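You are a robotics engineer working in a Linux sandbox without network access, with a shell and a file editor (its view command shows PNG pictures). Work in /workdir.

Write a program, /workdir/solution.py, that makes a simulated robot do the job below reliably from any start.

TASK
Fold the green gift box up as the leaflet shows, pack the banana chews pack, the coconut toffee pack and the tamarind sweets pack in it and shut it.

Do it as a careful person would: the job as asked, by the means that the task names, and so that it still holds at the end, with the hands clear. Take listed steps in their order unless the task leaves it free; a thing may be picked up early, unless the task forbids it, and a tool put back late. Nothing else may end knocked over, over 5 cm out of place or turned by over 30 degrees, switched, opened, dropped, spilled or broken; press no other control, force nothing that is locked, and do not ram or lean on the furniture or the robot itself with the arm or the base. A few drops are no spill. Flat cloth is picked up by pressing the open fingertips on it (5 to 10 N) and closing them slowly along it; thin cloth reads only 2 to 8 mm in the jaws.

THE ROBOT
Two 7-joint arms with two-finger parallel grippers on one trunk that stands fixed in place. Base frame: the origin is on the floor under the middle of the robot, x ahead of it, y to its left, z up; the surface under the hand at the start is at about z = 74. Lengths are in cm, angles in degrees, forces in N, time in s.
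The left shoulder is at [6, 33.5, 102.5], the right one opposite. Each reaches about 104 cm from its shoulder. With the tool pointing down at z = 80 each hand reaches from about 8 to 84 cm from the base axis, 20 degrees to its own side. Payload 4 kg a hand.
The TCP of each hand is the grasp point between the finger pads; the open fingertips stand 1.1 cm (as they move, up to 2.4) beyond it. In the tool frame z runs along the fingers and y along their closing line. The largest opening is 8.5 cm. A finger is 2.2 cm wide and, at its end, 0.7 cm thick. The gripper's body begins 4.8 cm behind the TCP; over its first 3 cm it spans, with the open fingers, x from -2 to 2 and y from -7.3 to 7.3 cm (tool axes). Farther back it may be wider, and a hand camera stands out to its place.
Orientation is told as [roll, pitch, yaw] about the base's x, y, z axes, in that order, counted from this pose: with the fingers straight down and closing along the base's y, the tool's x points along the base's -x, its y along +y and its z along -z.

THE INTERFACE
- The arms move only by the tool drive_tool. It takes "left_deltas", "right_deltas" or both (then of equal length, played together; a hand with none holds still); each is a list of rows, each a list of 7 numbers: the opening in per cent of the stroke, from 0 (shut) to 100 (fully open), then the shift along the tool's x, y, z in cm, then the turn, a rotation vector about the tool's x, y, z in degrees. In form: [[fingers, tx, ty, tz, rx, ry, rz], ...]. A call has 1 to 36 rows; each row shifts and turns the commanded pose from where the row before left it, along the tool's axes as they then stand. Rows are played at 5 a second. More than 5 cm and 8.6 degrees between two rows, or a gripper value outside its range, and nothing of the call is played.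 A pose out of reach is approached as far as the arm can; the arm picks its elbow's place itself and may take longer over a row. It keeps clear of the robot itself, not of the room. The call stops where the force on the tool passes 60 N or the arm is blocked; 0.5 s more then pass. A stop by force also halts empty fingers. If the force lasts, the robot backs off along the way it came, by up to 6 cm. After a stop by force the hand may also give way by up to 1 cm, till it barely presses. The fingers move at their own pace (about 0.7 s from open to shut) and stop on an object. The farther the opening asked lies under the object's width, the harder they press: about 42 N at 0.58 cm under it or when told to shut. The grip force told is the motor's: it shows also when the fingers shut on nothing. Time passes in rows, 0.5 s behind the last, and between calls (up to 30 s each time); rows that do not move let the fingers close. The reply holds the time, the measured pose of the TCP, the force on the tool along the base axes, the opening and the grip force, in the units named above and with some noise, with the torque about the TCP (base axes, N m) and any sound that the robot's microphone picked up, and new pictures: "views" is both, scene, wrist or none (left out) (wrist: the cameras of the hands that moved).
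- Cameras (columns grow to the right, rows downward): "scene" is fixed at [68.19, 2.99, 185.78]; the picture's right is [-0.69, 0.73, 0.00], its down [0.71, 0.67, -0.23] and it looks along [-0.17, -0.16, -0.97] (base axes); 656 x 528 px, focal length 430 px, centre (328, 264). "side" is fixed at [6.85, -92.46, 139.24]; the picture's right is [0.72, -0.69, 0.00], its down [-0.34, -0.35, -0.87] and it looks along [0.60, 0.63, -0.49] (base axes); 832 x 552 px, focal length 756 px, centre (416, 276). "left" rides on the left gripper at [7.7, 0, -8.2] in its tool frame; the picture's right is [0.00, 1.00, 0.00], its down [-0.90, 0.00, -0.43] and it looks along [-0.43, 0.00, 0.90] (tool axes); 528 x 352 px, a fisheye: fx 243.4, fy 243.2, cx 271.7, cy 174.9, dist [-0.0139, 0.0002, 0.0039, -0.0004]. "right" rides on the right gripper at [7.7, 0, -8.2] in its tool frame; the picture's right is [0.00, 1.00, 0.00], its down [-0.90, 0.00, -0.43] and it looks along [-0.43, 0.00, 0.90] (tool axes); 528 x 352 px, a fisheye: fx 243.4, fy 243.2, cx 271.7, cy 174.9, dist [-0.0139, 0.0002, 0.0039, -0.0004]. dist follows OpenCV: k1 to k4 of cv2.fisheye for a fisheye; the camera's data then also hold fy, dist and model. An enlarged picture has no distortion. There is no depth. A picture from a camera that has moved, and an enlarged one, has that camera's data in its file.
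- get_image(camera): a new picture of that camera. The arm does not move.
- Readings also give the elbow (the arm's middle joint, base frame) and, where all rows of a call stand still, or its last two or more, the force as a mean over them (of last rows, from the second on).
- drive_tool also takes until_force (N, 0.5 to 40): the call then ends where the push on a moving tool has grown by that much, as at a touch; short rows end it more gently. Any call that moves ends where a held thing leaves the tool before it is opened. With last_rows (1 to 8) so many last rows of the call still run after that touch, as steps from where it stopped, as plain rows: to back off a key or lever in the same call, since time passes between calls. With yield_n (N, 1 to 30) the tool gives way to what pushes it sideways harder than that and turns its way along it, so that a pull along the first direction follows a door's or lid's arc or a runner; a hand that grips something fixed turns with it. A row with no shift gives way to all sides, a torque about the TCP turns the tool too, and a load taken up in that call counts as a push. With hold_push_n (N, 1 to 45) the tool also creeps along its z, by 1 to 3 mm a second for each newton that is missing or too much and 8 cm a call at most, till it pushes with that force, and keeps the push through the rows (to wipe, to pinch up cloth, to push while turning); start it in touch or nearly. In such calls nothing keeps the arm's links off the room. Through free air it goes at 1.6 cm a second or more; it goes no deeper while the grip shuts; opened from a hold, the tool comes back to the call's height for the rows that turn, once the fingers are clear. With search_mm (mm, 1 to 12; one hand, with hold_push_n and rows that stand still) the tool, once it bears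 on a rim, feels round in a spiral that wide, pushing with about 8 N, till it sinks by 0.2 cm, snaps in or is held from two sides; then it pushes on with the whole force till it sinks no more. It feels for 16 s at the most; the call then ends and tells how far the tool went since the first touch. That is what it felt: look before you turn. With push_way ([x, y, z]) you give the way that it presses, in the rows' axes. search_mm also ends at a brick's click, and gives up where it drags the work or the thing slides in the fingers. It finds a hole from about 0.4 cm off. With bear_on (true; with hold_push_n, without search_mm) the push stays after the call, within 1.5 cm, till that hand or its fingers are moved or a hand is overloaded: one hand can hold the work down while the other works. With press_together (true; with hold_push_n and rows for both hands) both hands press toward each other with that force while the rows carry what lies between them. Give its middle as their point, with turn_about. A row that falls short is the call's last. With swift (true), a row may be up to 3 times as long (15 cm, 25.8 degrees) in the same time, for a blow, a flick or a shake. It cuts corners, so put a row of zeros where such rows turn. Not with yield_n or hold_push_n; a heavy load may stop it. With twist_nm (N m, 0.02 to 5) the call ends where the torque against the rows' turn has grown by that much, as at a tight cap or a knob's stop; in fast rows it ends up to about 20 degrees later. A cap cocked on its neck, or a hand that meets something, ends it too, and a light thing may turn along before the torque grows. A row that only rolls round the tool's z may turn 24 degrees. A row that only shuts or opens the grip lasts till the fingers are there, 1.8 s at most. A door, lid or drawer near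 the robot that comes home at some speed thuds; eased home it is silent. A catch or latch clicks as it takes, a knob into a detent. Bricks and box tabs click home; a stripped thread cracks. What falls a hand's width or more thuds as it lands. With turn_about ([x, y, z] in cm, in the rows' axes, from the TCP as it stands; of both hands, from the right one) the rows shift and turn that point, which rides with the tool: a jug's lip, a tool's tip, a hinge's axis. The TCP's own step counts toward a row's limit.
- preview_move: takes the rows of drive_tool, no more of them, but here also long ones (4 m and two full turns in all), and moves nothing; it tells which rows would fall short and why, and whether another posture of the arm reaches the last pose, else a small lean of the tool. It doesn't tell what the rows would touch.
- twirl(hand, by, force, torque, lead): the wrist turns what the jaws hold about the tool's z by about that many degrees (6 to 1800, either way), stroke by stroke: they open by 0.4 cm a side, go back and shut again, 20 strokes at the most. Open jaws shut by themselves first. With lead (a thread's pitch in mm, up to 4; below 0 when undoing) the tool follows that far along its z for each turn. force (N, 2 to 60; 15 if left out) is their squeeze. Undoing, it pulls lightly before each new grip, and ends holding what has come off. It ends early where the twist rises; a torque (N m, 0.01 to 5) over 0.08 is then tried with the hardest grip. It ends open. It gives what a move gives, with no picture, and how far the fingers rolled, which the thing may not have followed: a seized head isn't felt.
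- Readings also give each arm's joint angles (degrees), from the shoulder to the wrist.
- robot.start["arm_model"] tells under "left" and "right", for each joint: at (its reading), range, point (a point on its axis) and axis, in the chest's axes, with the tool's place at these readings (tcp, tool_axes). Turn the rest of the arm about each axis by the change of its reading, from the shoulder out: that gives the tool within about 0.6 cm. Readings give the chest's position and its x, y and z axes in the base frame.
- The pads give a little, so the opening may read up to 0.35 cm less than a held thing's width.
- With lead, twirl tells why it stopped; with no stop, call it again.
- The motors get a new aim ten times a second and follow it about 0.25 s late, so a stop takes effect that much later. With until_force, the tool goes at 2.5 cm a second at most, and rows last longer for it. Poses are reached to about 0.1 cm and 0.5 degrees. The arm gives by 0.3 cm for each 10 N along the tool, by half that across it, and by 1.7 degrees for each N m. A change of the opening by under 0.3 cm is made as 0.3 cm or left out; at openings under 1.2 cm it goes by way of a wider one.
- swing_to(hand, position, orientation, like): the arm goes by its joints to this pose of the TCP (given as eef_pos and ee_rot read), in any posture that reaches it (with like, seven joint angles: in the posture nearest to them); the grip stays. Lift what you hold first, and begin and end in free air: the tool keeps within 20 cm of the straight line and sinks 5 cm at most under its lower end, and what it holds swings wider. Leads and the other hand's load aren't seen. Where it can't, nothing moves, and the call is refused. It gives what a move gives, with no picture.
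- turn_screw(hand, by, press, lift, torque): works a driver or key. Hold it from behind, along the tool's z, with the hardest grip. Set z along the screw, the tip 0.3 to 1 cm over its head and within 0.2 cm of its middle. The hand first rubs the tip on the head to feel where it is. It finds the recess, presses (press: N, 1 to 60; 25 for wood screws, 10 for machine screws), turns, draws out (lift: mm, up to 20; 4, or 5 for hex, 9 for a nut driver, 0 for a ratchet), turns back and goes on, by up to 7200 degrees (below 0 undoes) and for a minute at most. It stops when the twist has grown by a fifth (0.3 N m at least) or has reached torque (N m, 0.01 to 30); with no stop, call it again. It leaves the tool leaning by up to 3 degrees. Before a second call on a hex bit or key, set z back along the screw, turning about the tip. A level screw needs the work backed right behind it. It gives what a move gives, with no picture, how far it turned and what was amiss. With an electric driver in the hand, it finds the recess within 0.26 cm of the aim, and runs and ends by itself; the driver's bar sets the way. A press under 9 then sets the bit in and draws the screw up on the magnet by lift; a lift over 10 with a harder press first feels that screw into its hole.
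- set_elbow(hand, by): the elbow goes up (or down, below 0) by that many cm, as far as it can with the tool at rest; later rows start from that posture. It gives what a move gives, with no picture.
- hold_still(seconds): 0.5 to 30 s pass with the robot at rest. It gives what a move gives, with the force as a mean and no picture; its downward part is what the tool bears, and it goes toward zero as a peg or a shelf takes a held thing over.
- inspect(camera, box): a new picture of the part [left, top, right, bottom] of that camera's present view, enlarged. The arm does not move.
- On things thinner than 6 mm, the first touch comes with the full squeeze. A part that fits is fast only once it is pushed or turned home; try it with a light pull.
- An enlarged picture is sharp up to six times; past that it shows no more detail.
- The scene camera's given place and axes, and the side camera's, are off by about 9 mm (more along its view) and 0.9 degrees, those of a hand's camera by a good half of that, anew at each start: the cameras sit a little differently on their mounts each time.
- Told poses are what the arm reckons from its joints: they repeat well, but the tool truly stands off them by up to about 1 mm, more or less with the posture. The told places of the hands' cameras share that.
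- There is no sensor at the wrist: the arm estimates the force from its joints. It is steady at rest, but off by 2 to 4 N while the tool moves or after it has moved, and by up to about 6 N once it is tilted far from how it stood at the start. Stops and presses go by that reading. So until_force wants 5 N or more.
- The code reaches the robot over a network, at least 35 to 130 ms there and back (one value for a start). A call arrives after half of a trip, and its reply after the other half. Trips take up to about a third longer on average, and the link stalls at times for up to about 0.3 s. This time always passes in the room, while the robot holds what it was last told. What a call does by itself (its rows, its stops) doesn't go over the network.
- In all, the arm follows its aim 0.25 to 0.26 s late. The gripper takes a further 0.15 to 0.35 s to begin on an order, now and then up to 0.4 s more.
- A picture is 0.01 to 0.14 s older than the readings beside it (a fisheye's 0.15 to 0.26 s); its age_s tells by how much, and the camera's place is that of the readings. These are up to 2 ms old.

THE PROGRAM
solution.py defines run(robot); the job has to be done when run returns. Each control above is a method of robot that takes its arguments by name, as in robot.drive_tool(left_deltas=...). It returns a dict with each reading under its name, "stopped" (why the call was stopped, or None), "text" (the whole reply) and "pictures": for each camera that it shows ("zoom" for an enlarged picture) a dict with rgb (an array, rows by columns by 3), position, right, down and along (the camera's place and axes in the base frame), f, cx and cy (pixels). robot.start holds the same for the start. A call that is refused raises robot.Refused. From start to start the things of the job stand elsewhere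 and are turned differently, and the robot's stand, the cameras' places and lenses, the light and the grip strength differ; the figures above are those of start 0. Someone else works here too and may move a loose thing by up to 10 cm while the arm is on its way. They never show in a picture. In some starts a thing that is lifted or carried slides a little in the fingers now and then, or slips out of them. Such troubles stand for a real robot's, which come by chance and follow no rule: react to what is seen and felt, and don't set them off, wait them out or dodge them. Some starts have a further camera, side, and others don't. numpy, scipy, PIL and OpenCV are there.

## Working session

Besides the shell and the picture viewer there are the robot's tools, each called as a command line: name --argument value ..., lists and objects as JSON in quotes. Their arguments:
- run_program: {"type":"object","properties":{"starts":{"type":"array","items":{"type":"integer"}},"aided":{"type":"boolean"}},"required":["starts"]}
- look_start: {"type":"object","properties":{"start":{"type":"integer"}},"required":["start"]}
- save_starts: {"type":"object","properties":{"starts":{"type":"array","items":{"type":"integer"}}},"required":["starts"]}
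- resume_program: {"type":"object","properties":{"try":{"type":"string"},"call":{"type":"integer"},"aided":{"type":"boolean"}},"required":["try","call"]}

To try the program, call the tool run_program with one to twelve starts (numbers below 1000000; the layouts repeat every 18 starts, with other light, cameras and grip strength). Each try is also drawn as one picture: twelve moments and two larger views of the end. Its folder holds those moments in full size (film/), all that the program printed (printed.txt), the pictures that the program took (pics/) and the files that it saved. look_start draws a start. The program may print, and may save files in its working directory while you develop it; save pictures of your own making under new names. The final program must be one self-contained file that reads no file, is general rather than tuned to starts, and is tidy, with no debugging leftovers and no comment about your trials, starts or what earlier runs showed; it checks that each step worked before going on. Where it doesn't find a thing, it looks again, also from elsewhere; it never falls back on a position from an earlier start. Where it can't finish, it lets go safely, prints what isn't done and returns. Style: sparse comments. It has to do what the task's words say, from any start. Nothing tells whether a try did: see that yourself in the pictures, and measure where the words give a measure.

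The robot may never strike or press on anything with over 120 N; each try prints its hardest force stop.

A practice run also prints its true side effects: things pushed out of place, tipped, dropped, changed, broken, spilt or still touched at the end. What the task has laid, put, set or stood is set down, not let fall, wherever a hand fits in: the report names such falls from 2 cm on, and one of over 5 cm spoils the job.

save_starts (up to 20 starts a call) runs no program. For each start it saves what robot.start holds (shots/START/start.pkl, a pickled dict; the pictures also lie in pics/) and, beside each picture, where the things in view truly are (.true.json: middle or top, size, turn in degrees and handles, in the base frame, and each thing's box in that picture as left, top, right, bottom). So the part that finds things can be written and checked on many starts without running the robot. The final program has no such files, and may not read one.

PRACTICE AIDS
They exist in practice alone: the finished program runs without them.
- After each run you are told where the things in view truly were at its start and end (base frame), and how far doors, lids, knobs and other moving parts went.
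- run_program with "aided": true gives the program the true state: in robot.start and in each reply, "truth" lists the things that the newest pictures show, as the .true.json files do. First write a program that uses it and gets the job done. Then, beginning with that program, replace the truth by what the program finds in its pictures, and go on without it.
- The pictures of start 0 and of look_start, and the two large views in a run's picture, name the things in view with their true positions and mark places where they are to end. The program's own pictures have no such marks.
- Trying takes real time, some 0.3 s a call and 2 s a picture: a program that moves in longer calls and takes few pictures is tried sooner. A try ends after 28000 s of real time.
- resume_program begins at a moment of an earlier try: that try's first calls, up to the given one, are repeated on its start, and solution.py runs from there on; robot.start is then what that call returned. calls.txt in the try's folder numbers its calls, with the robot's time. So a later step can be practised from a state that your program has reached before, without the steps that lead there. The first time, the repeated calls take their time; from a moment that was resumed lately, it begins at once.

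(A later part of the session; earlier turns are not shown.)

View /workdir/tmp/leaf.png

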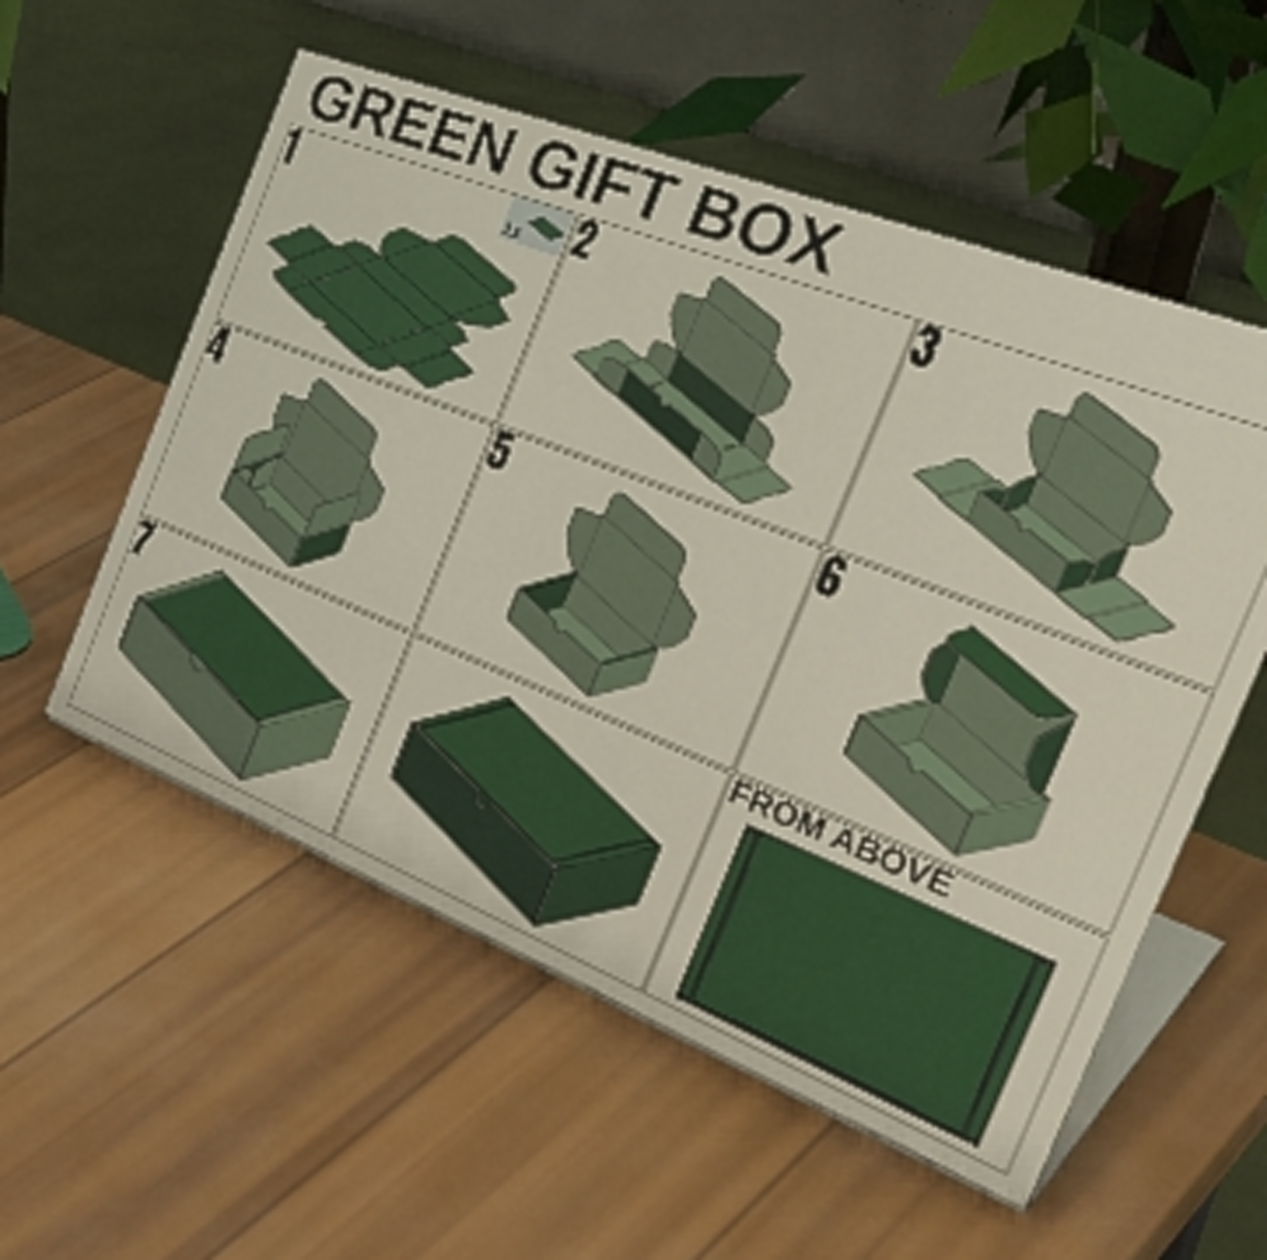

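View /workdir/tmp/scenes0.png

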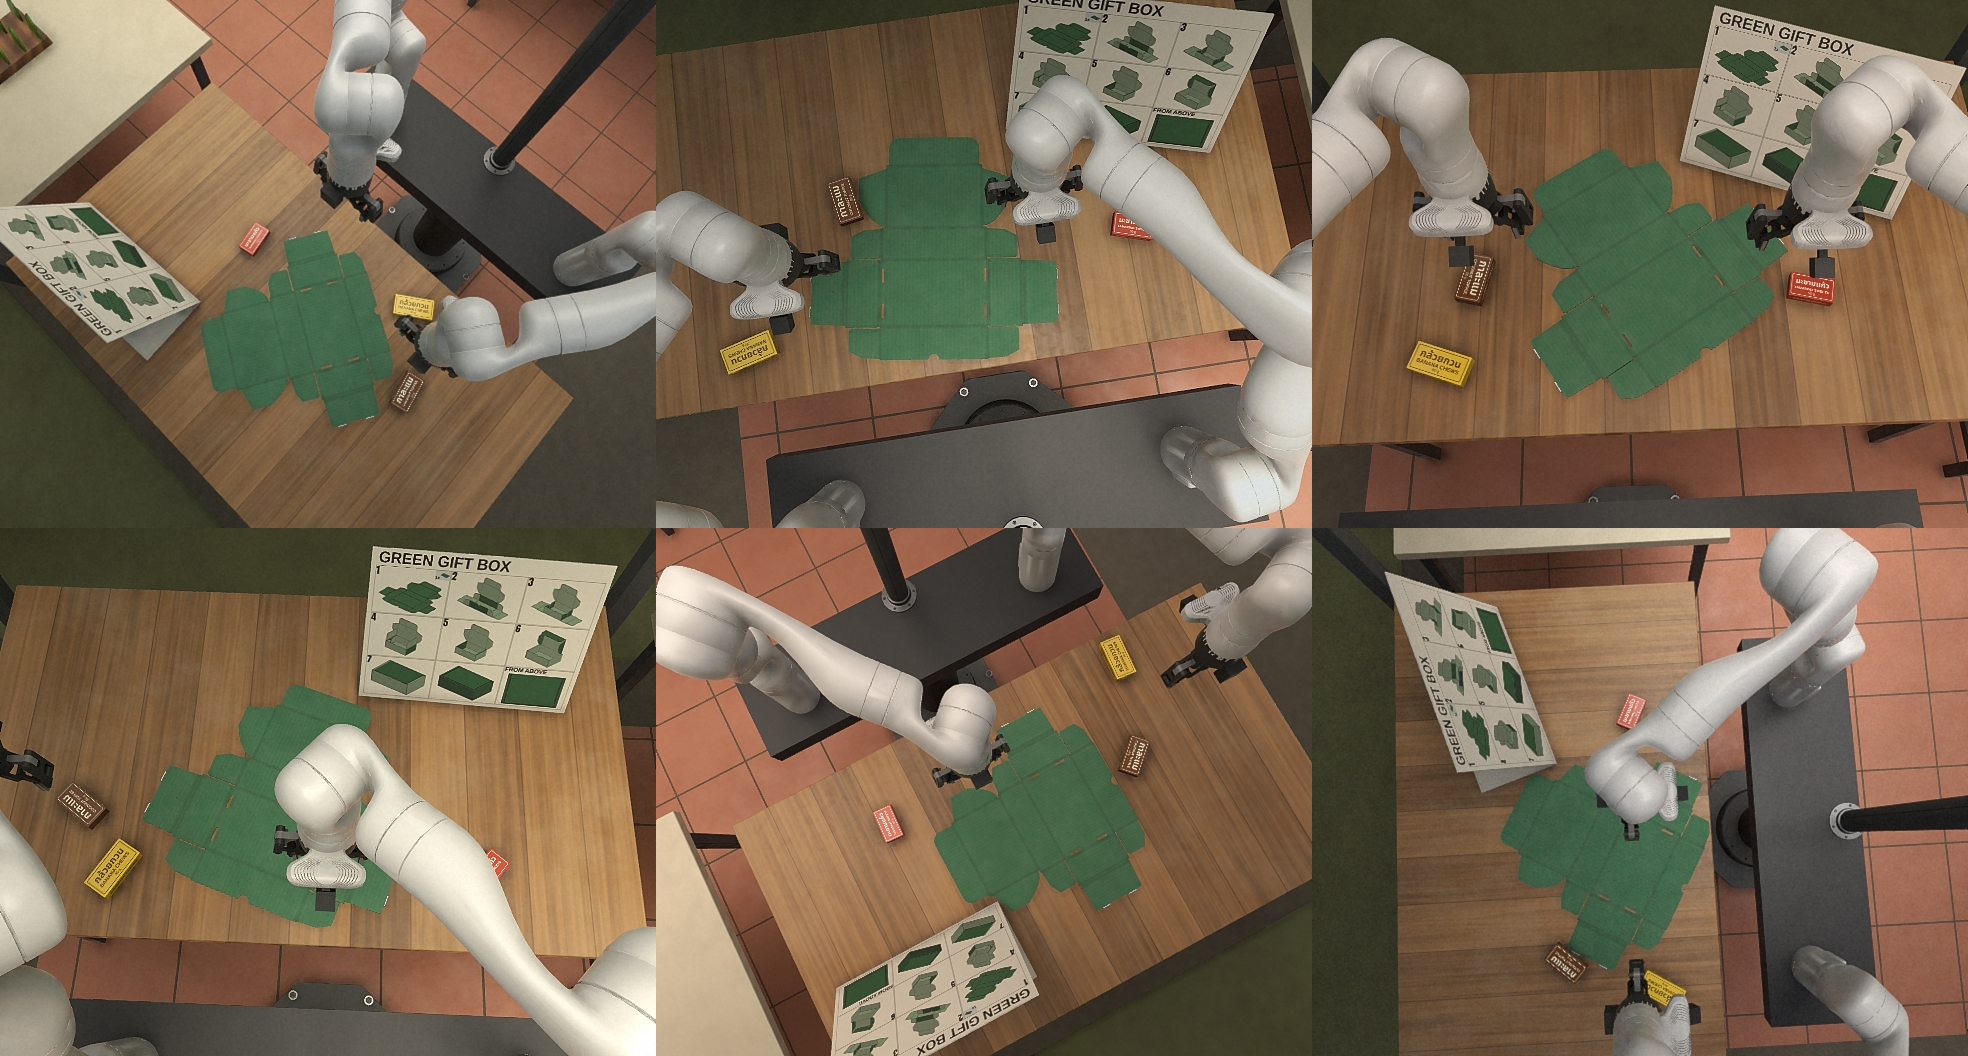

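View /workdir/tmp/scenes1.png

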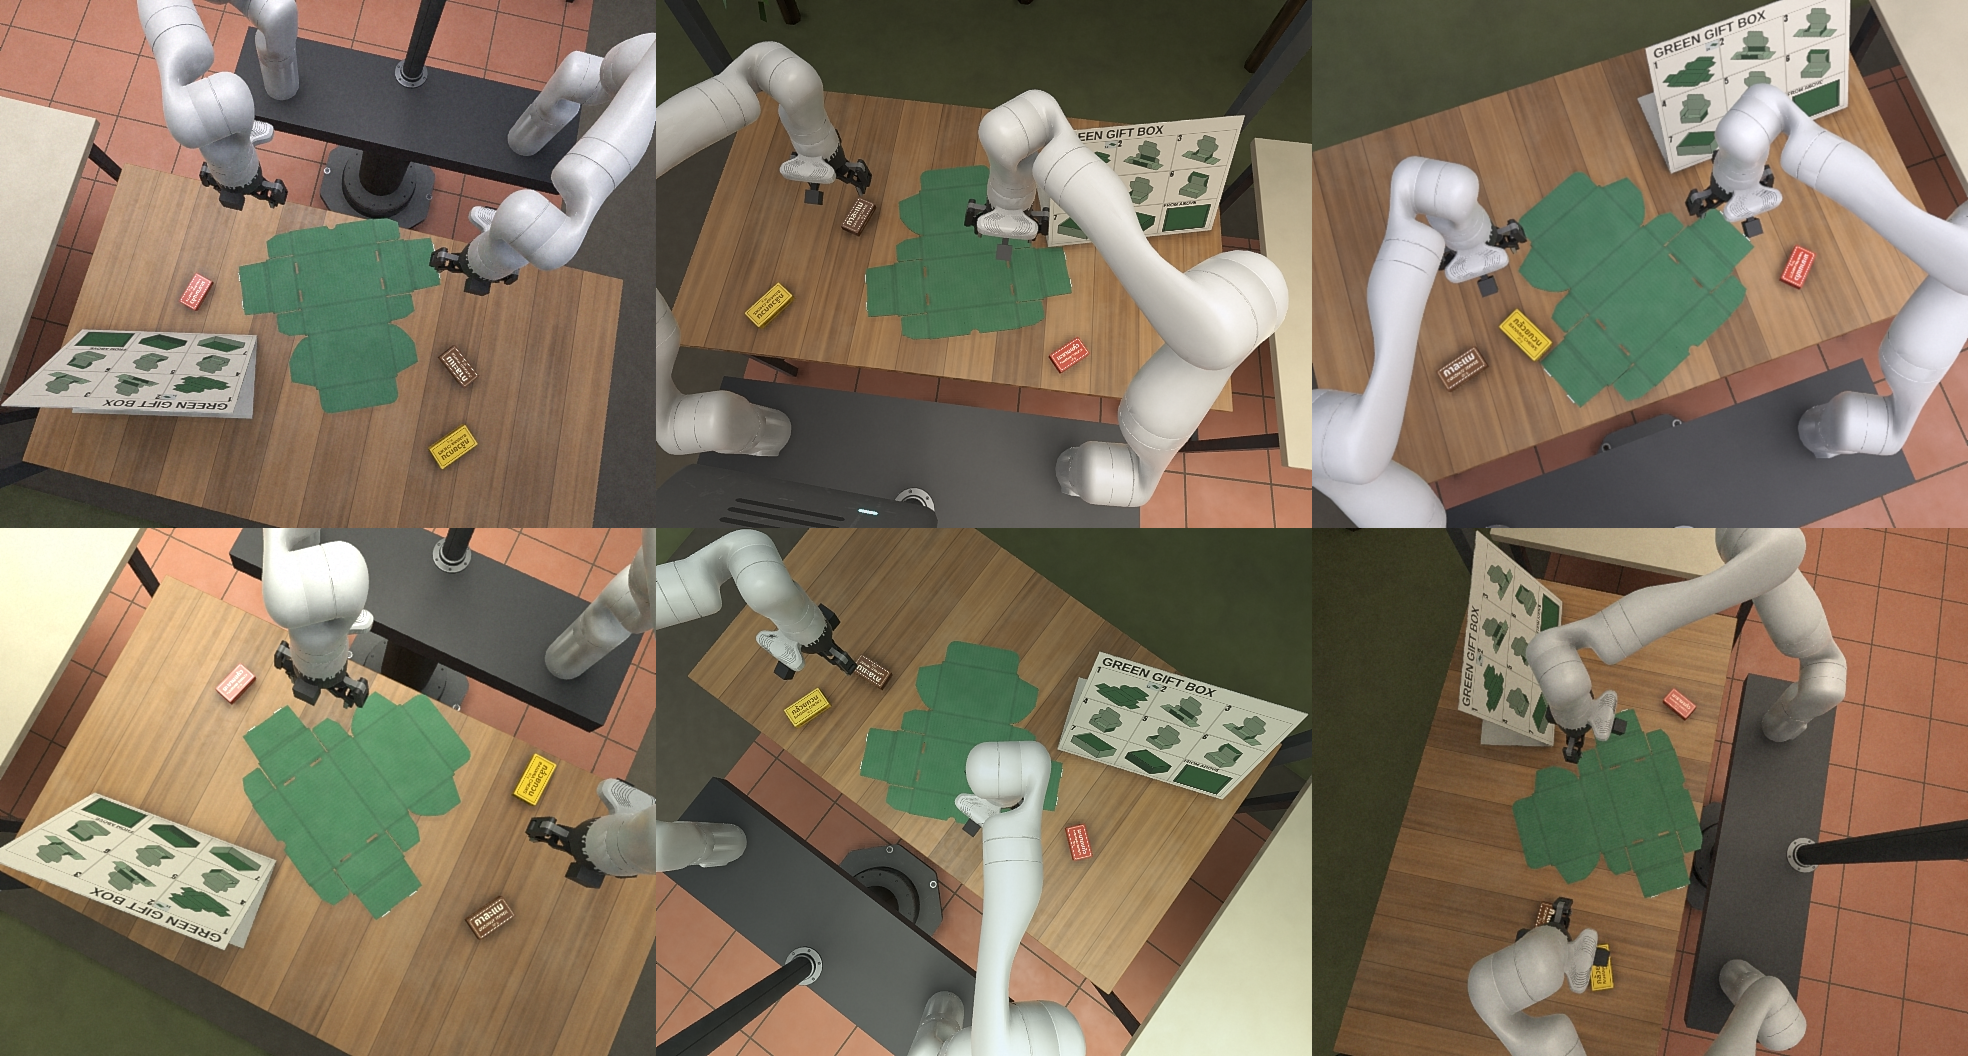

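View /workdir/tmp/scenes2.png

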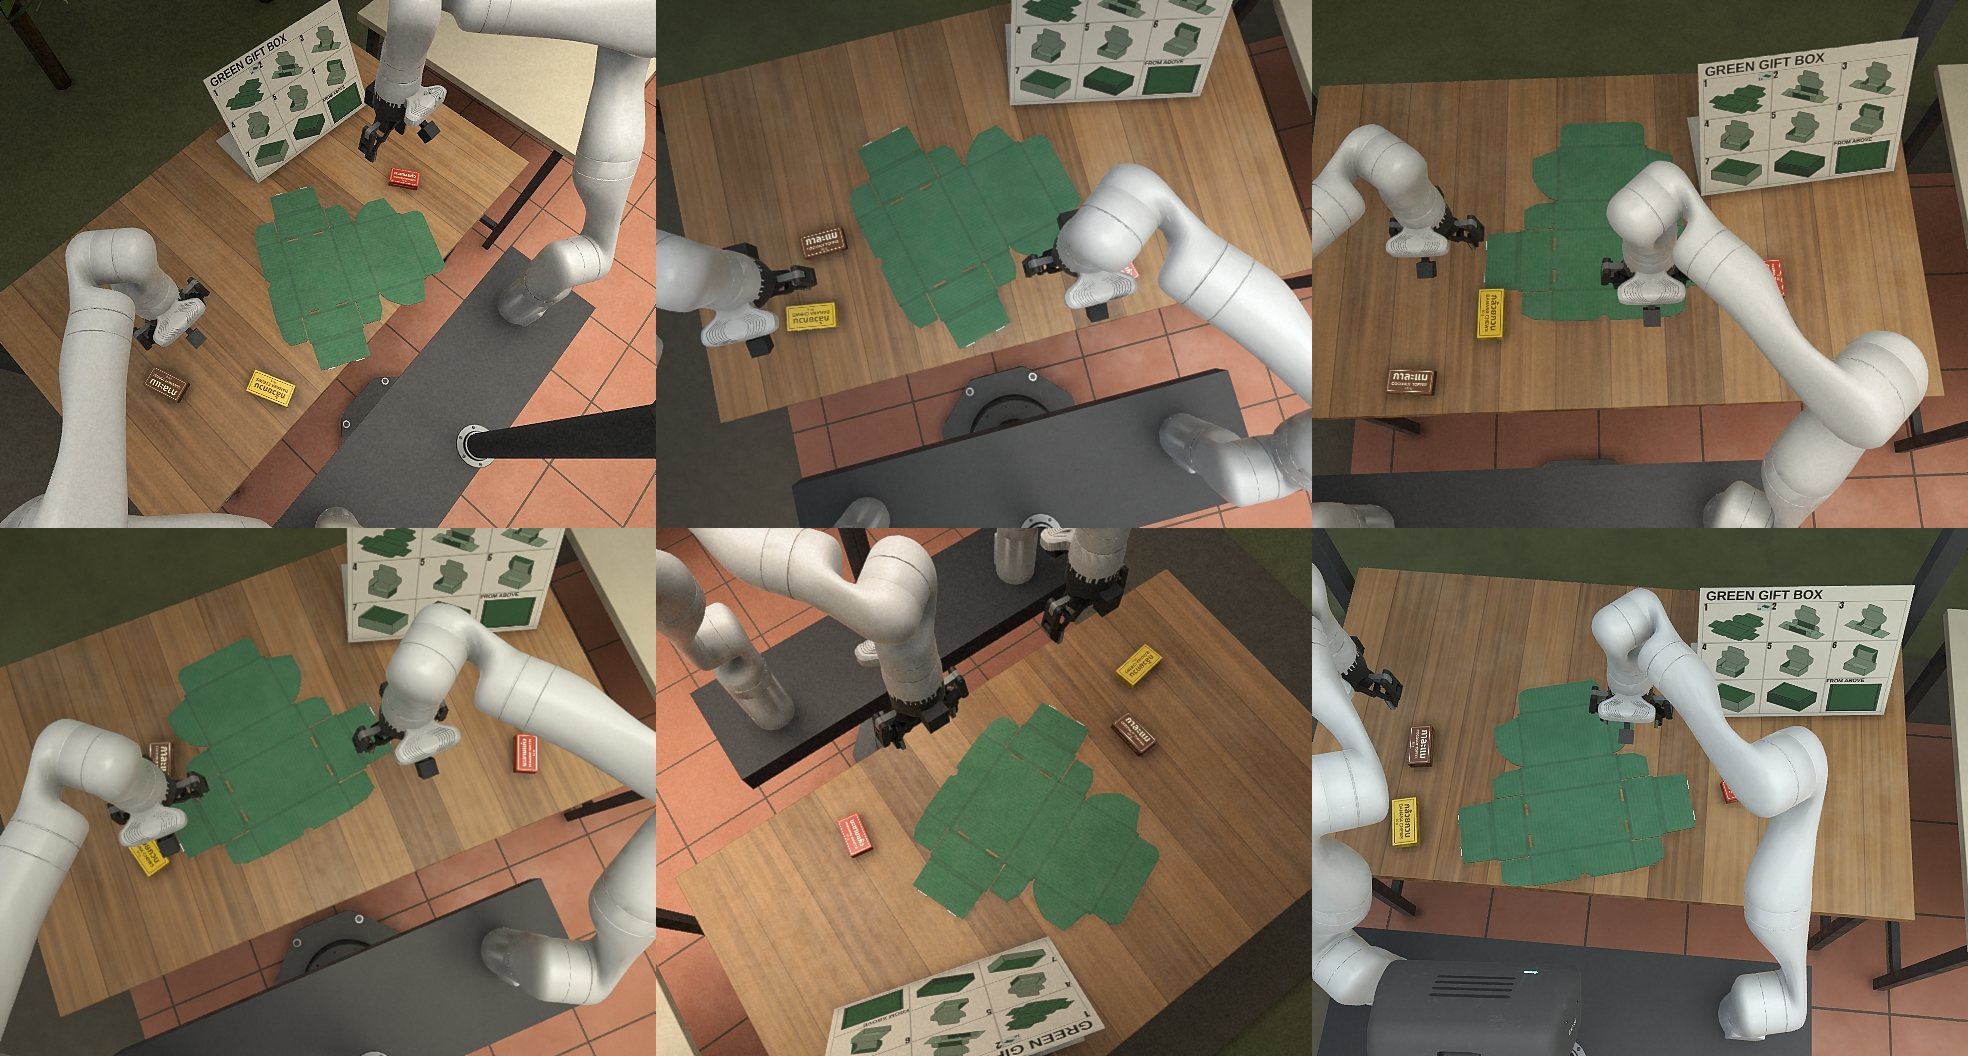

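```bash
cd /workdir; mkdir -p dev; cat > dev/lib0.py <<'EOF'
import numpy as np, cv2, pickle, os, sys
from scipy.spatial.transform import Rotation as Rot
R0 = np.diag([-1., 1., -1.])
def rpy2R(r): return Rot.from_euler('xyz', r, degrees=True).as_matrix() @ R0
def R2rpy(R): return Rot.from_matrix(R @ R0).as_euler('xyz', degrees=True)
class Bot:
    def __init__(s, robot):
        s.r = robot; s.o = robot.start
        s.g = {h: min(100, s.o[h+'_gripper_width']/8.5*100) for h in ('left','right')}
    def pose(s, h): return np.array(s.o[h+'_eef_pos']), rpy2R(s.o[h+'_ee_rot'])
    def rows(s, h, p, R, g, n):
        p0, Ra = s.pose(h); rv = Rot.from_matrix(Ra.T @ R).as_rotvec()
        out = []
        for i in range(n):
            Ri = Ra @ Rot.from_rotvec(rv*i/n).as_matrix()
            out.append([float(g)] + list(Ri.T @ (np.array(p)-p0)/n) + list(np.degrees(rv)/n))
        return out
    def go(s, step=4., views=None, **kw):
        tg = {h: kw.pop(h) for h in ('left','right') if h in kw}
        n = 1
        for h,(p,R,g) in tg.items():
            p0,Ra = s.pose(h)
            n = max(n, int(np.ceil(np.linalg.norm(p-p0)/step)), int(np.ceil(np.degrees(Rot.from_matrix(Ra.T@R).magnitude())/8)))
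        a = {h+'_deltas': s.rows(h,*tg[h],n) for h in tg}
        if views: a['views']=views
        s.o = s.r.drive_tool(**a, **kw)
        return s.o
EOF
cat > dev/e1.py <<'EOF'
def run(robot):
    b = Bot(robot)
    print(os.getcwd(), os.listdir('.'), [x for x in dir(robot) if not x.startswith('_')])
    print(robot.start.get('truth'))
    b.go(left=([45,45,110], rpy2R([0,0,0]),100), right=([35,-45,110], rpy2R([0,0,0]),0))
    print(b.o['text']); print([k for k in b.o])
    robot.get_image(camera='scene')
    for box in ([215,130,355,240],[325,130,465,240],[150,215,290,325],[290,215,430,325],[150,270,290,380],[290,270,430,380],[350,0,490,110],[470,0,610,110],[350,70,490,180]):
        r = robot.inspect(camera='scene', box=box)
    print(r['text'], {k:(v if k!='rgb' else v.shape) for k,v in r['pictures']['zoom'].items()})
    r = robot.get_image(camera='side')
    b.go(left=([52,10,95], rpy2R([0,0,-8]),100))
    print(b.o['text'])
    robot.get_image(camera='left')
    robot.inspect(camera='left', box=[100,40,440,270])
    b.go(left=([48,10,80], rpy2R([0,0,-8]),0))
    print(b.o['text'])
    robot.get_image(camera='left')
    robot.get_image(camera='side')
EOF
cat dev/lib0.py dev/e1.py > solution.py
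```

```text
(no output)
```

run_program --starts '[1]' --aided true

```text
start 1: the program ran to its end; ended at 10 s after 18 calls; force stops 0; side effects: none; picture: runs/002_start1/film.png
truly, at the start (base frame, cm): green gift box middle [43.2, 10.0, 74.1], turned -98.0 degrees; banana chews pack middle [37.1, 46.8, 75.1], turned 105.0 degrees; green gift box inside top [43.6, 9.9, 74.3], turned -98.0 degrees; coconut toffee pack middle [64.1, 25.0, 75.1], turned 10.0 degrees; tamarind sweets pack middle [50.2, -31.1, 75.1], turned -107.0 degrees; green gift box right back ear middle [51.0, -4.7, 74.1], turned to 0.0 degrees (shut 90.0, open 0.0); green gift box right lid wing middle [61.1, -4.8, 74.1], turned to 0.0 degrees (shut 90.0, open 0.0); green gift box left wall top middle [45.7, 27.5, 74.1], turned to 0.0 degrees (shut 90.0, open 0.0); green gift box left inner wall middle [46.2, 31.0, 74.1], turned to 0.0 degrees (shut 90.0, open 0.0); green gift box left outer wall middle [45.2, 24.0, 74.1], turned to 0.0 degrees (shut 90.0, open 0.0); green gift box right wall top middle [40.7, -7.5, 74.1], turned to 0.0 degrees (shut 90.0, open 0.0); green gift box right inner wall middle [40.2, -11.0, 74.1], turned to 0.0 degrees (shut 90.0, open 0.0); green gift box right outer wall middle [41.2, -4.0, 74.1], turned to 0.0 degrees (shut 90.0, open 0.0); green gift box left back ear middle [54.8, 22.0, 74.1], turned to 0.0 degrees (shut 90.0, open 0.0); green gift box left front ear middle [35.4, 24.7, 74.1], turned to -0.0 degrees (shut 90.0, open 0.0); green gift box back wall middle [53.0, 8.6, 74.1], turned to -0.0 degrees (shut 90.0, open 0.0)
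truly, at the end (base frame, cm): green gift box middle [43.2, 10.0, 74.1], turned -98.0 degrees; banana chews pack middle [37.1, 46.8, 75.1], turned 105.0 degrees; green gift box inside top [43.6, 9.9, 74.3], turned -98.0 degrees; coconut toffee pack middle [64.1, 25.0, 75.1], turned 10.0 degrees; tamarind sweets pack middle [50.2, -31.1, 75.1], turned -107.0 degrees; green gift box back wall middle [53.0, 8.6, 74.1], turned to -0.0 degrees (shut 90.0, open 0.0); green gift box left back ear middle [54.8, 22.0, 74.1], turned to 0.0 degrees (shut 90.0, open 0.0); green gift box left outer wall middle [45.2, 24.0, 74.1], turned to 0.0 degrees (shut 90.0, open 0.0); green gift box front wall middle [33.4, 11.4, 74.1], turned to 0.0 degrees (shut 90.0, open 0.0); green gift box lid middle [62.6, 7.2, 74.1], turned to -0.0 degrees (shut 90.0, open 0.0); green gift box right back ear middle [51.0, -4.7, 74.1], turned to 0.0 degrees (shut 90.0, open 0.0); green gift box right outer wall middle [41.2, -4.0, 74.1], turned to 0.0 degrees (shut 90.0, open 0.0); green gift box left wall top middle [45.7, 27.5, 74.1], turned to 0.0 degrees (shut 90.0, open 0.0); green gift box right wall top middle [40.7, -7.5, 74.1], turned to 0.0 degrees (shut 90.0, open 0.0); green gift box left lid wing middle [64.5, 19.2, 74.1], turned to 0.0 degrees (shut 90.0, open 0.0); green gift box left front ear middle [35.4, 24.7, 74.1], turned to -0.0 degrees (shut 90.0, open 0.0)
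truly, parts that move: green gift box right back ear turns from 90 (shut) to 0 (open) degrees: 0 at the start, 0 to 0 on the way, 0 at the end; green gift box right lid wing turns from 90 (shut) to 0 (open) degrees: 0 at the start, 0 to 0 on the way, 0 at the end; green gift box left wall top turns from 90 (shut) to 0 (open) degrees: 0 at the start, 0 to 0 on the way, 0 at the end; green gift box left inner wall turns from 90 (shut) to 0 (open) degrees: 0 at the start, 0 to 0 on the way, 0 at the end; green gift box left outer wall turns from 90 (shut) to 0 (open) degrees: 0 at the start, 0 to 0 on the way, 0 at the end; green gift box right wall top turns from 90 (shut) to 0 (open) degrees: 0 at the start, 0 to 0 on the way, 0 at the end; green gift box right inner wall turns from 90 (shut) to 0 (open) degrees: 0 at the start, 0 to 0 on the way, 0 at the end; green gift box right outer wall turns from 90 (shut) to 0 (open) degrees: 0 at the start, 0 to 0 on the way, 0 at the end
left joints allow a turn about the tool's z of: [30.0, -360.0]
right joints allow a turn about the tool's z of: [360.0, -40.0]
chest position: [0.0, -0.0, 102.47]
chest axes: [[1.0, 0.0, 0.0], [0.0, 1.0, 0.0], [0.0, 0.0, 1.0]]
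['stopped', 'text', 'time', 'left_eef_pos', 'left_ee_rot', 'left_contact_force', 'left_torque', 'left_gripper_width', 'left_grip_force', 'left_joint angles', 'left_elbow', 'right_eef_pos', 'right_ee_rot', 'right_contact_force', 'right_torque', 'right_gripper_width', 'right_grip_force', 'right_joint angles', 'right_elbow', "left joints allow a turn about the tool's z of", "right joints allow a turn about the tool's z of", 'chest position', 'chest axes', 'truth', 'pictures']
4.69 times; it has an f, cx and cy of its own {'position': array([ 30.68,   1.94, 193.06]), 'right': array([-0.1594, -0.9872,  0.    ]), 'down': array([-0.9784,  0.158 , -0.1336]), 'along': array([ 0.1318, -0.0213, -0.991 ]), 'f': 2810.8, 'cx': -103.1, 'cy': 915.3, 'age_s': 0.049, 'rgb': (528, 656, 3)}
time: 7.4
left_eef_pos: [52.02, 9.92, 94.99]
left_ee_rot: [0.0, 0.0, -8.0]
left_contact_force: [0.1, -1.0, -1.0]
left_torque: [0.06, 0.19, 0.12]
left_gripper_width: 8.53
left_grip_force: 0.0
left_joint angles: [-3.9, 45.5, -59.9, 78.9, 39.2, 77.5, 131.4]
left_elbow: [35.51, 35.9, 132.42]
right_eef_pos: [34.98, -44.88, 110.0]
right_ee_rot: [-0.2, 0.0, 0.0]
right_contact_force: [-1.8, -1.1, -0.7]
right_torque: [0.21, -0.17, 0.0]
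right_gripper_width: 0.0
right_grip_force: 25.8
right_joint angles: [-93.9, 21.9, -97.3, 95.0, 21.9, 88.1, 175.3]
right_elbow: [3.7, -47.99, 141.8]
left joints allow a turn about the tool's z of: [60.0, -360.0]
chest position: [0.0, -0.01, 102.47]
chest axes: [[1.0, -0.0001, 0.0], [0.0001, 1.0, 0.0], [0.0, 0.0, 1.0]]
time: 9.5
left_eef_pos: [47.93, 10.01, 80.03]
left_ee_rot: [0.0, 0.1, -8.0]
left_contact_force: [0.2, -2.0, 0.2]
left_torque: [0.24, 0.05, 0.04]
left_gripper_width: 0.0
left_grip_force: 25.6
left_joint angles: [-2.0, 53.2, -52.7, 97.3, 49.9, 56.2, 118.2]
left_elbow: [39.3, 35.01, 128.1]
right_eef_pos: [34.98, -44.87, 110.0]
right_ee_rot: [-0.2, 0.0, 0.0]
right_contact_force: [-2.0, -0.9, -1.1]
right_torque: [0.17, -0.18, 0.0]
right_gripper_width: 0.0
right_grip_force: 25.6
right_joint angles: [-93.9, 21.9, -97.3, 95.0, 21.9, 88.1, 175.3]
right_elbow: [3.7, -47.99, 141.8]
left joints allow a turn about the tool's z of: [70.0, -360.0]
chest position: [0.0, -0.0, 102.47]
chest axes: [[1.0, 0.0, 0.0], [0.0, 1.0, 0.0], [0.0, 0.0, 1.0]]
```

```bash
cd /workdir; ls -R runs | head -80; head -c 6000 runs/002_start1/printed.txt; echo; cat runs/002_start1/calls.txt
```

```text
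runs:
002_start1

runs/002_start1:
calls.txt
film
film.png
pics
printed.txt
solution.py

runs/002_start1/film:
00_0s.png
01_0s.png
02_4s.png
03_4s.png
04_4s.png
05_4s.png
06_10s.png
07_10s.png
08_10s.png
09_10s.png
10_10s.png
11_10s.png

runs/002_start1/pics:
000_left.json
000_left.png
000_right.json
000_right.png
000_scene.json
000_scene.png
000_side.json
000_side.png
002_scene.json
002_scene.png
003_zoom.json
003_zoom.png
004_zoom.json
004_zoom.png
005_zoom.json
005_zoom.png
006_zoom.json
006_zoom.png
007_zoom.json
007_zoom.png
008_zoom.json
008_zoom.png
009_zoom.json
009_zoom.png
010_zoom.json
010_zoom.png
011_zoom.json
011_zoom.png
012_side.json
012_side.png
014_left.json
014_left.png
015_zoom.json
015_zoom.png
018_left.json
018_left.png
019_side.json
019_side.png
/workdir/runs/002_start1 ['.link', 'solution.py', 'printed.txt', 'pics'] ['Refused', 'start']
[{'name': 'green gift box', 'centre': [43.2, 10.0, 74.1], 'size': [21.6, 13.3, 0.3], 'yaw': -98.0, 'tilt': 0, 'foot_top_z': [74.0, 74.3]}, {'name': 'banana chews pack', 'centre': [37.1, 46.8, 75.1], 'size': [10.0, 5.0, 2.2], 'yaw': 105.0, 'tilt': 0, 'foot_top_z': [74.0, 76.2]}, {'name': 'green gift box inside', 'top': [43.6, 9.9, 74.3], 'size': [17.2, 10.6], 'yaw': -98.0}, {'name': 'coconut toffee pack', 'centre': [64.1, 25.0, 75.1], 'size': [9.0, 4.8, 2.2], 'yaw': 10.0, 'tilt': 0, 'foot_top_z': [74.0, 76.2]}, {'name': 'tamarind sweets pack', 'centre': [50.2, -31.1, 75.1], 'size': [8.0, 4.6, 2.2], 'yaw': -107.0, 'tilt': 0, 'foot_top_z': [74.0, 76.2]}, {'name': 'green gift box right back ear', 'centre': [51.0, -4.7, 74.1], 'handles': [[50.2, -7.1, 74.1]], 'moves': 'turns', 'axis': [-0.99, 0.14, 0.0], 'pivot': [51.6, -1.8, 74.1], 'now': 0.0, 'shut_open': [90.0, 0.0]}, {'name': 'green gift box right lid wing', 'centre':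 [61.1, -4.8, 74.1], 'handles': [[62.1, -7.4, 74.1]], 'moves': 'turns', 'axis': [-0.99, 0.14, 0.0], 'pivot': [61.1, -2.4, 74.1], 'now': 0.0, 'shut_open': [90.0, 0.0]}, {'name': 'green gift box left wall top', 'centre': [45.7, 27.5, 74.1], 'moves': 'turns', 'axis': [0.99, -0.14, 0.0], 'pivot': [45.7, 27.1, 74.1], 'now': 0.0, 'shut_open': [90.0, 0.0]}, {'name': 'green gift box left inner wall', 'centre': [46.2, 31.0, 74.1], 'handles': [[46.5, 33.4, 74.1]], 'moves': 'turns', 'axis': [0.99, -0.14, 0.0], 'pivot': [45.7, 27.8, 74.1], 'now': 0.0, 'shut_open': [90.0, 0.0]}, {'name': 'green gift box left outer wall', 'centre': [45.2, 24.0, 74.1], 'moves': 'turns', 'axis': [0.99, -0.14, 0.0], 'pivot': [44.7, 20.7, 74.1], 'now': 0.0, 'shut_open': [90.0, 0.0]}, {'name': 'green gift box right wall top', 'centre': [40.7, -7.5, 74.1], 'moves': 'turns', 'axis': [-0.99, 0.14, 0.0], 'pivot': [40.7, -7.2, 74.1], 'now': 0.0, 'shut_open': [90.0, 0.0]}, {'name': 'green gift box right inner wall', 'centre': [40.2, -11.0, 74.1], 'handles': [[39.9, -13.4, 74.1]], 'moves': 'turns', 'axis': [-0.99, 0.14, 0.0], 'pivot': [40.7, -7.8, 74.1], 'now': 0.0, 'shut_open': [90.0, 0.0]}, {'name': 'green gift box right outer wall', 'centre': [41.2, -4.0, 74.1], 'moves': 'turns', 'axis': [-0.99, 0.14, 0.0], 'pivot': [41.7, -0.7, 74.1], 'now': 0.0, 'shut_open': [90.0, 0.0]}, {'name': 'green gift box left back ear', 'centre': [54.8, 22.0, 74.1], 'handles': [[54.7, 24.4, 74.1]], 'moves': 'turns', 'axis': [0.99, -0.14, 0.0], 'pivot': [54.6, 19.0, 74.1], 'now': 0.0, 'shut_open': [90.0, 0.0]}, {'name': 'green gift box left front ear', 'centre': [35.4, 24.7, 74.1], 'handles': [[36.2, 27.1, 74.1]], 'moves': 'turns', 'axis': [0.99, -0.14, 0.0], 'pivot': [34.8, 21.8, 74.1], 'now': -0.0, 'shut_open': [90.0, 0.0]}, {'name':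 'green gift box back wall', 'centre': [53.0, 8.6, 74.1], 'moves': 'turns', 'axis': [-0.14, -0.99, 0.0], 'pivot': [49.8, 9.1, 74.1], 'now': -0.0, 'shut_open': [90.0, 0.0]}]
time: 3.5
left_eef_pos: [44.92, 45.08, 109.98]
left_ee_rot: [0.0, 0.0, 0.1]
left_contact_force: [1.6, -1.8, -1.9]
left_torque: [0.18, 0.38, 0.1]
left_gripper_width: 8.53
left_grip_force: 0.0
left_joint angles: [-63.5, 30.3, -78.5, 80.2, 29.6, 92.7, 168.3]
left_elbow: [14.3, 52.0, 139.11]
right_eef_pos: [34.93, -44.9, 110.05]
right_ee_rot: [0.0, -0.3, 0.0]
right_contact_force: [-2.5, 1.3, -1.9]
right_torque: [-0.08, -0.3, -0.05]
right_gripper_width: 0.0
right_grip_force: 25.4
right_joint angles: [-94.7, 22.1, -98.0, 95.1, 21.9, 88.0, 175.4]
right_elbow: [3.5, -48.1, 141.7]
left joints allow a turn about the tool's z of: [30.0, -360.0]
right joints allow a turn about the tool's z of: [360.0, -40.0]
chest position: [0.0, -0.0, 102.47]
chest axes: [[1.0, 0.0, 0.0], [0.0, 1.0, 0.0], [0.0, 0.0, 1.0]]
['stopped', 'text', 'time', 'left_eef_pos', 'left_ee_rot', 'left_contact_force', 'left_torque', 'left_gripper_width', 'left_grip_force', 'left_joint angles', 'left_elbow', 'right_eef_pos', 'right_ee_rot', 'right_contact_force', 'right_torque', 'right_gripper_width', 'right_grip_force', 'right_joint angles', 'right_elbow', "left joints allow a turn about the tool's z of", "right joints allow a turn about the tool's z of", 'chest position', 'chest axes', 'truth', 'pictures']
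4.69 times; it has an f, cx and cy of its own {'position': array([ 30.68,   1.94, 193.06]), 'right': array([-0.1594, -0.9872,  0.    ]), 'down': array([-0.9784,  0.158 , -0.1336]), 'along': array([ 0.1318, -0.0213, -0.991 ]), 'f': 2810.8, 'cx': -103.1, 'cy': 915.3, 'age_s': 0.049, 'rgb': (528, 656, 3)}
time: 7.4
left_eef_pos: [52.02, 9.92, 94.99]
left_ee_rot: [0.0, 0.0, -8.0]
left_contact_force: [0.1, -1.0, -1.0]
left_torque: [0.06, 0.19, 0.12]
left_gripper_width: 8.53
left_grip_force: 0.0
left_joint angles: [-3.9, 45.5, -59.9, 78.9, 39.2, 77.5, 131.4]
left_elbow: [35.51, 35.9, 132.42]
right_eef_pos: [34.98, -44.88, 110.0]
right_ee_rot: [-0.2, 0.0, 0.0]
right_contact_force: [-1.8, -1.1, -0.7]
right_torque: [0.21, -0.17, 0.0]
right_gripper_width: 0.0
right_grip_force: 25.8
right_joint angles: [-93.9, 21.9, -97.3, 95.0, 21.9, 88.1, 175.3]
right_elbow: [3.7, -47.99, 141.8]
left joints allow a turn about the tool's z of: [60.0, -360.0]
chest position: [0.0, -0.01, 102.47]
chest axes: [[1.0, -0.0001, 0.0], [0.0001, 1.0, 0.0], [0.0, 0.0, 1.0]]
time: 9.5
left_eef_pos: [47.93, 10.01, 80.03]
left_ee_rot: [0.0, 0.1, -8.0]
left_contact_force: [0.2, -2.0, 0.2]
left_torque: [0.24, 0.05, 0.04]
left_gripper_width: 0.0
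left_grip_force: 25.6
left_joint angles: [-2.0, 53.2, -52.7, 97.3, 49.9, 56.2, 118.2]
left_elbow: [39.3, 35.01, 128.1]
right_eef_pos: [34.98, -44.87, 110.0]
right_ee_rot: [-0.2, 0.0, 0.0]
right_contact_force: [-2.0, -0.9, -1.1]
right_torque: [0.17, -0.18, 0.0]
right_gripper_width: 0.0
right_grip_force: 25.6
right_joint angles: [-93.9, 21.9, -97.3, 95.0, 21.9, 88.1, 175.3]
right_elbow: [3.7, -47.99, 141.8]
left joints allow a turn about the tool's z of: [70.0, -360.0]
chest position: [0.0,
1 3.5 s drive_tool
2 3.5 s get_image
3 3.6 s inspect
4 3.8 s inspect
5 3.9 s inspect
6 4.0 s inspect
7 4.1 s inspect
8 4.2 s inspect
9 4.3 s inspect
10 4.4 s inspect
11 4.5 s inspect
12 4.6 s get_image
13 7.4 s drive_tool
14 7.5 s get_image
15 7.5 s inspect
16 9.5 s drive_tool
17 9.6 s get_image
18 9.7 s get_image
```

View /workdir/runs/002_start1/film.png

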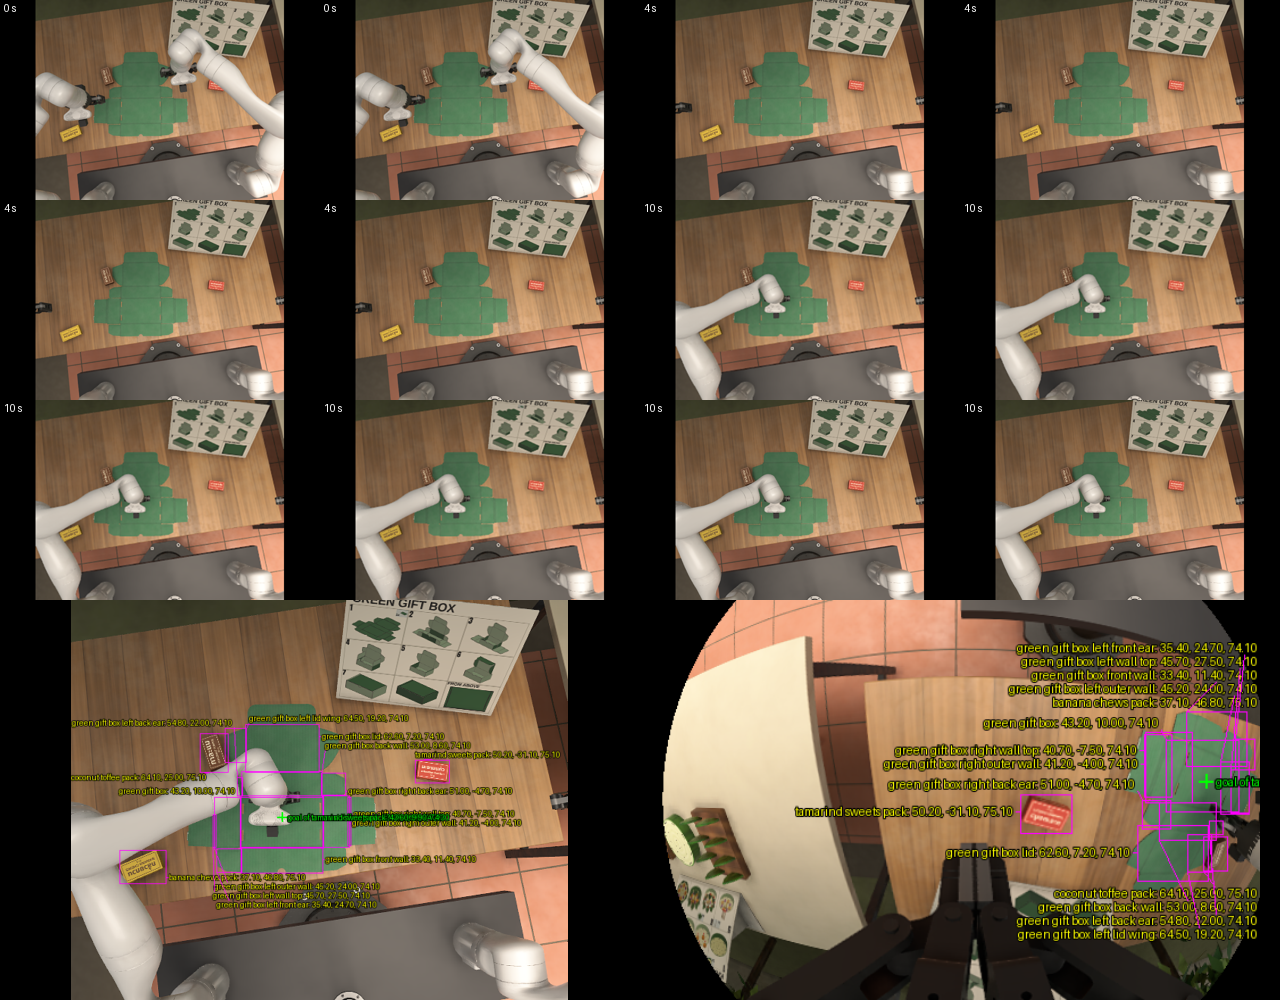

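```bash
cd /workdir; cat > dev/viz.py <<'EOF'
import numpy as np, cv2, json, glob
def load(png):
    c=json.load(open(png[:-4]+'.json')); c={k:(np.array(v) if isinstance(v,list) else v) for k,v in c.items()}
    c['rgb']=cv2.imread(png)[:,:,::-1]; return c
def project(c,P):
    d=np.asarray(P,float)-c['position']; x=d@c['right']; y=d@c['down']; z=d@c['along']
    if c.get('model')=='fisheye':
        r=np.hypot(x,y)+1e-9; t=np.arctan2(r,z); k=c['dist']; td=t*(1+k[0]*t**2+k[1]*t**4+k[2]*t**6+k[3]*t**8)
        return np.stack([c['cx']+c['f']*td*x/r,c['cy']+c['fy']*td*y/r],-1)
    return np.stack([c['cx']+c['f']*x/z,c['cy']+c['f']*y/z],-1)
def ortho(c,ctr,yaw,ur,vr,s,z=74.3):
    u=np.arange(ur[0],ur[1],1/s); v=np.arange(vr[1],vr[0],-1/s); U,V=np.meshgrid(u,v)
    a=np.radians(yaw); P=np.stack([ctr[0]+U*np.cos(a)-V*np.sin(a),ctr[1]+U*np.sin(a)+V*np.cos(a),0*U+z],-1)
    q=project(c,P).astype(np.float32)-0.5
    im=cv2.remap(np.ascontiguousarray(c['rgb']),q[...,0],q[...,1],cv2.INTER_LINEAR)
    h,w=c['rgb'].shape[:2]; m=(q[...,0]>1)&(q[...,0]<w-2)&(q[...,1]>1)&(q[...,1]<h-2)
    return im,m
EOF
python3 -c "
import sys; sys.path.insert(0,'dev')
from viz import *
s=26
out=None
for k in range(3,9):
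    c=load(f'runs/002_start1/pics/{k:03d}_zoom.png')
    im,m=ortho(c,[43.2,10.0],-98,(-27,27),(-16,36),s)
    if out is None: out=im.copy()
    out[m]=im[m]
out=out[:,:,::-1].copy()
for u in range(-25,26,5):
    cv2.line(out,(int((u+27)*s),0),(int((u+27)*s),12),(255,255,255),1); cv2.putText(out,str(u),(int((u+27)*s),24),0,0.45,(255,255,255))
for v in range(-15,36,5):
    cv2.line(out,(0,int((36-v)*s)),(12,int((36-v)*s)),(255,255,255),1); cv2.putText(out,str(v),(14,int((36-v)*s)),0,0.45,(255,255,255))
cv2.imwrite('tmp/o.png',out)
a=[cv2.imread(f'runs/002_start1/pics/{k:03d}_zoom.png') for k in (9,10,11)]
cv2.imwrite('tmp/l.png',np.hstack(a))
"
python3 - <<'EOF'
import json,glob,numpy as np
acc={}
for s in range(18):
    for f in glob.glob(f'/workdir/shots/{s}/pics/*.true.json'):
        T={t['name']:t for t in json.load(open(f))['things']}
        if 'green gift box' not in T: continue
        b=T['green gift box']
        if 'green gift box left inner wall' in T and 'green gift box right inner wall' in T:
            d=np.array(T['green gift box right inner wall']['handles'][0])-T['green gift box left inner wall']['handles'][0]; a=np.arctan2(d[1],d[0])
        else: a=np.radians(b['yaw'])
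        R=np.array([[np.cos(a),np.sin(a),0],[-np.sin(a),np.cos(a),0],[0,0,1]]); c=np.array(b['centre'])*[1,1,0]
        for n,t in T.items():
            if 'pivot' in t:
                acc.setdefault(n,[]).append(np.r_[R@(t['centre']-c),R@(t['pivot']-c),R@t['axis'],R@(t.get('handles',[c])[0]-c),t['shut_open']])
for n,v in sorted(acc.items()): print(n[15:].ljust(18),len(v),np.round(np.mean(v,0),2).tolist())
EOF
```

```text
back wall          60 [0.01, 9.89, 74.1, 0.01, 6.65, 74.1, 1.0, -0.0, 0.0, 0.0, 0.0, 0.0, 90.0, 0.0]
front wall         60 [-0.01, -9.9, 74.1, -0.01, -6.66, 74.1, -1.0, 0.0, 0.0, 0.0, 0.0, 0.0, 90.0, 0.0]
left back ear      52 [-13.5, 9.78, 74.1, -10.5, 9.98, 74.1, 0.0, 1.0, 0.0, -15.93, 9.38, 74.1, 90.0, 0.0]
left front ear     40 [-13.5, -9.78, 74.1, -10.51, -9.98, 74.1, 0.0, 1.0, 0.0, -15.95, -9.37, 74.1, 90.0, 0.0]
left inner wall    48 [-21.21, 0.01, 74.1, -18.01, -0.01, 74.1, 0.0, 1.0, 0.0, -23.64, 0.01, 74.1, 90.0, 0.0]
left lid wing      40 [-12.11, 19.8, 74.1, -9.68, 19.52, 74.1, 0.0, 1.0, 0.0, -14.48, 21.21, 74.1, 90.0, 0.0]
left outer wall    48 [-14.13, 0.01, 74.1, -10.84, 0.0, 74.1, 0.0, 1.0, 0.0, 0.0, 0.0, 0.0, 90.0, 0.0]
left wall top      52 [-17.69, 0.02, 74.1, -17.35, 0.01, 74.1, 0.0, 1.0, 0.0, 0.0, 0.0, 0.0, 90.0, 0.0]
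lid                28 [0.03, 19.64, 74.1, 0.03, 13.15, 74.1, 1.0, -0.0, 0.0, 0.0, 0.0, 0.0, 90.0, 0.0]
right back ear     48 [13.49, 9.79, 74.1, 10.5, 9.97, 74.1, -0.0, -1.0, 0.0, 15.94, 9.38, 74.1, 90.0, 0.0]
right front ear    64 [13.48, -9.79, 74.1, 10.49, -9.99, 74.1, -0.0, -1.0, 0.0, 15.93, -9.37, 74.1, 90.0, 0.0]
right inner wall   60 [21.22, 0.0, 74.1, 17.99, 0.0, 74.1, 0.0, -1.0, 0.0, 23.63, 0.0, 74.1, 90.0, 0.0]
right lid wing     36 [12.15, 19.78, 74.1, 9.73, 19.48, 74.1, -0.0, -1.0, 0.0, 14.53, 21.18, 74.1, 90.0, 0.0]
right outer wall   68 [14.09, -0.01, 74.1, 10.82, -0.03, 74.1, -0.0, -1.0, 0.0, 0.0, 0.0, 0.0, 90.0, 0.0]
right wall top     68 [17.67, -0.01, 74.1, 17.33, -0.02, 74.1, -0.0, -1.0, 0.0, 0.0, 0.0, 0.0, 90.0, 0.0]
tuck flap          20 [0.06, 29.04, 74.1, 0.03, 26.09, 74.1, 1.0, -0.0, 0.0, 0.07, 31.12, 74.1, 90.0, 0.0]
```

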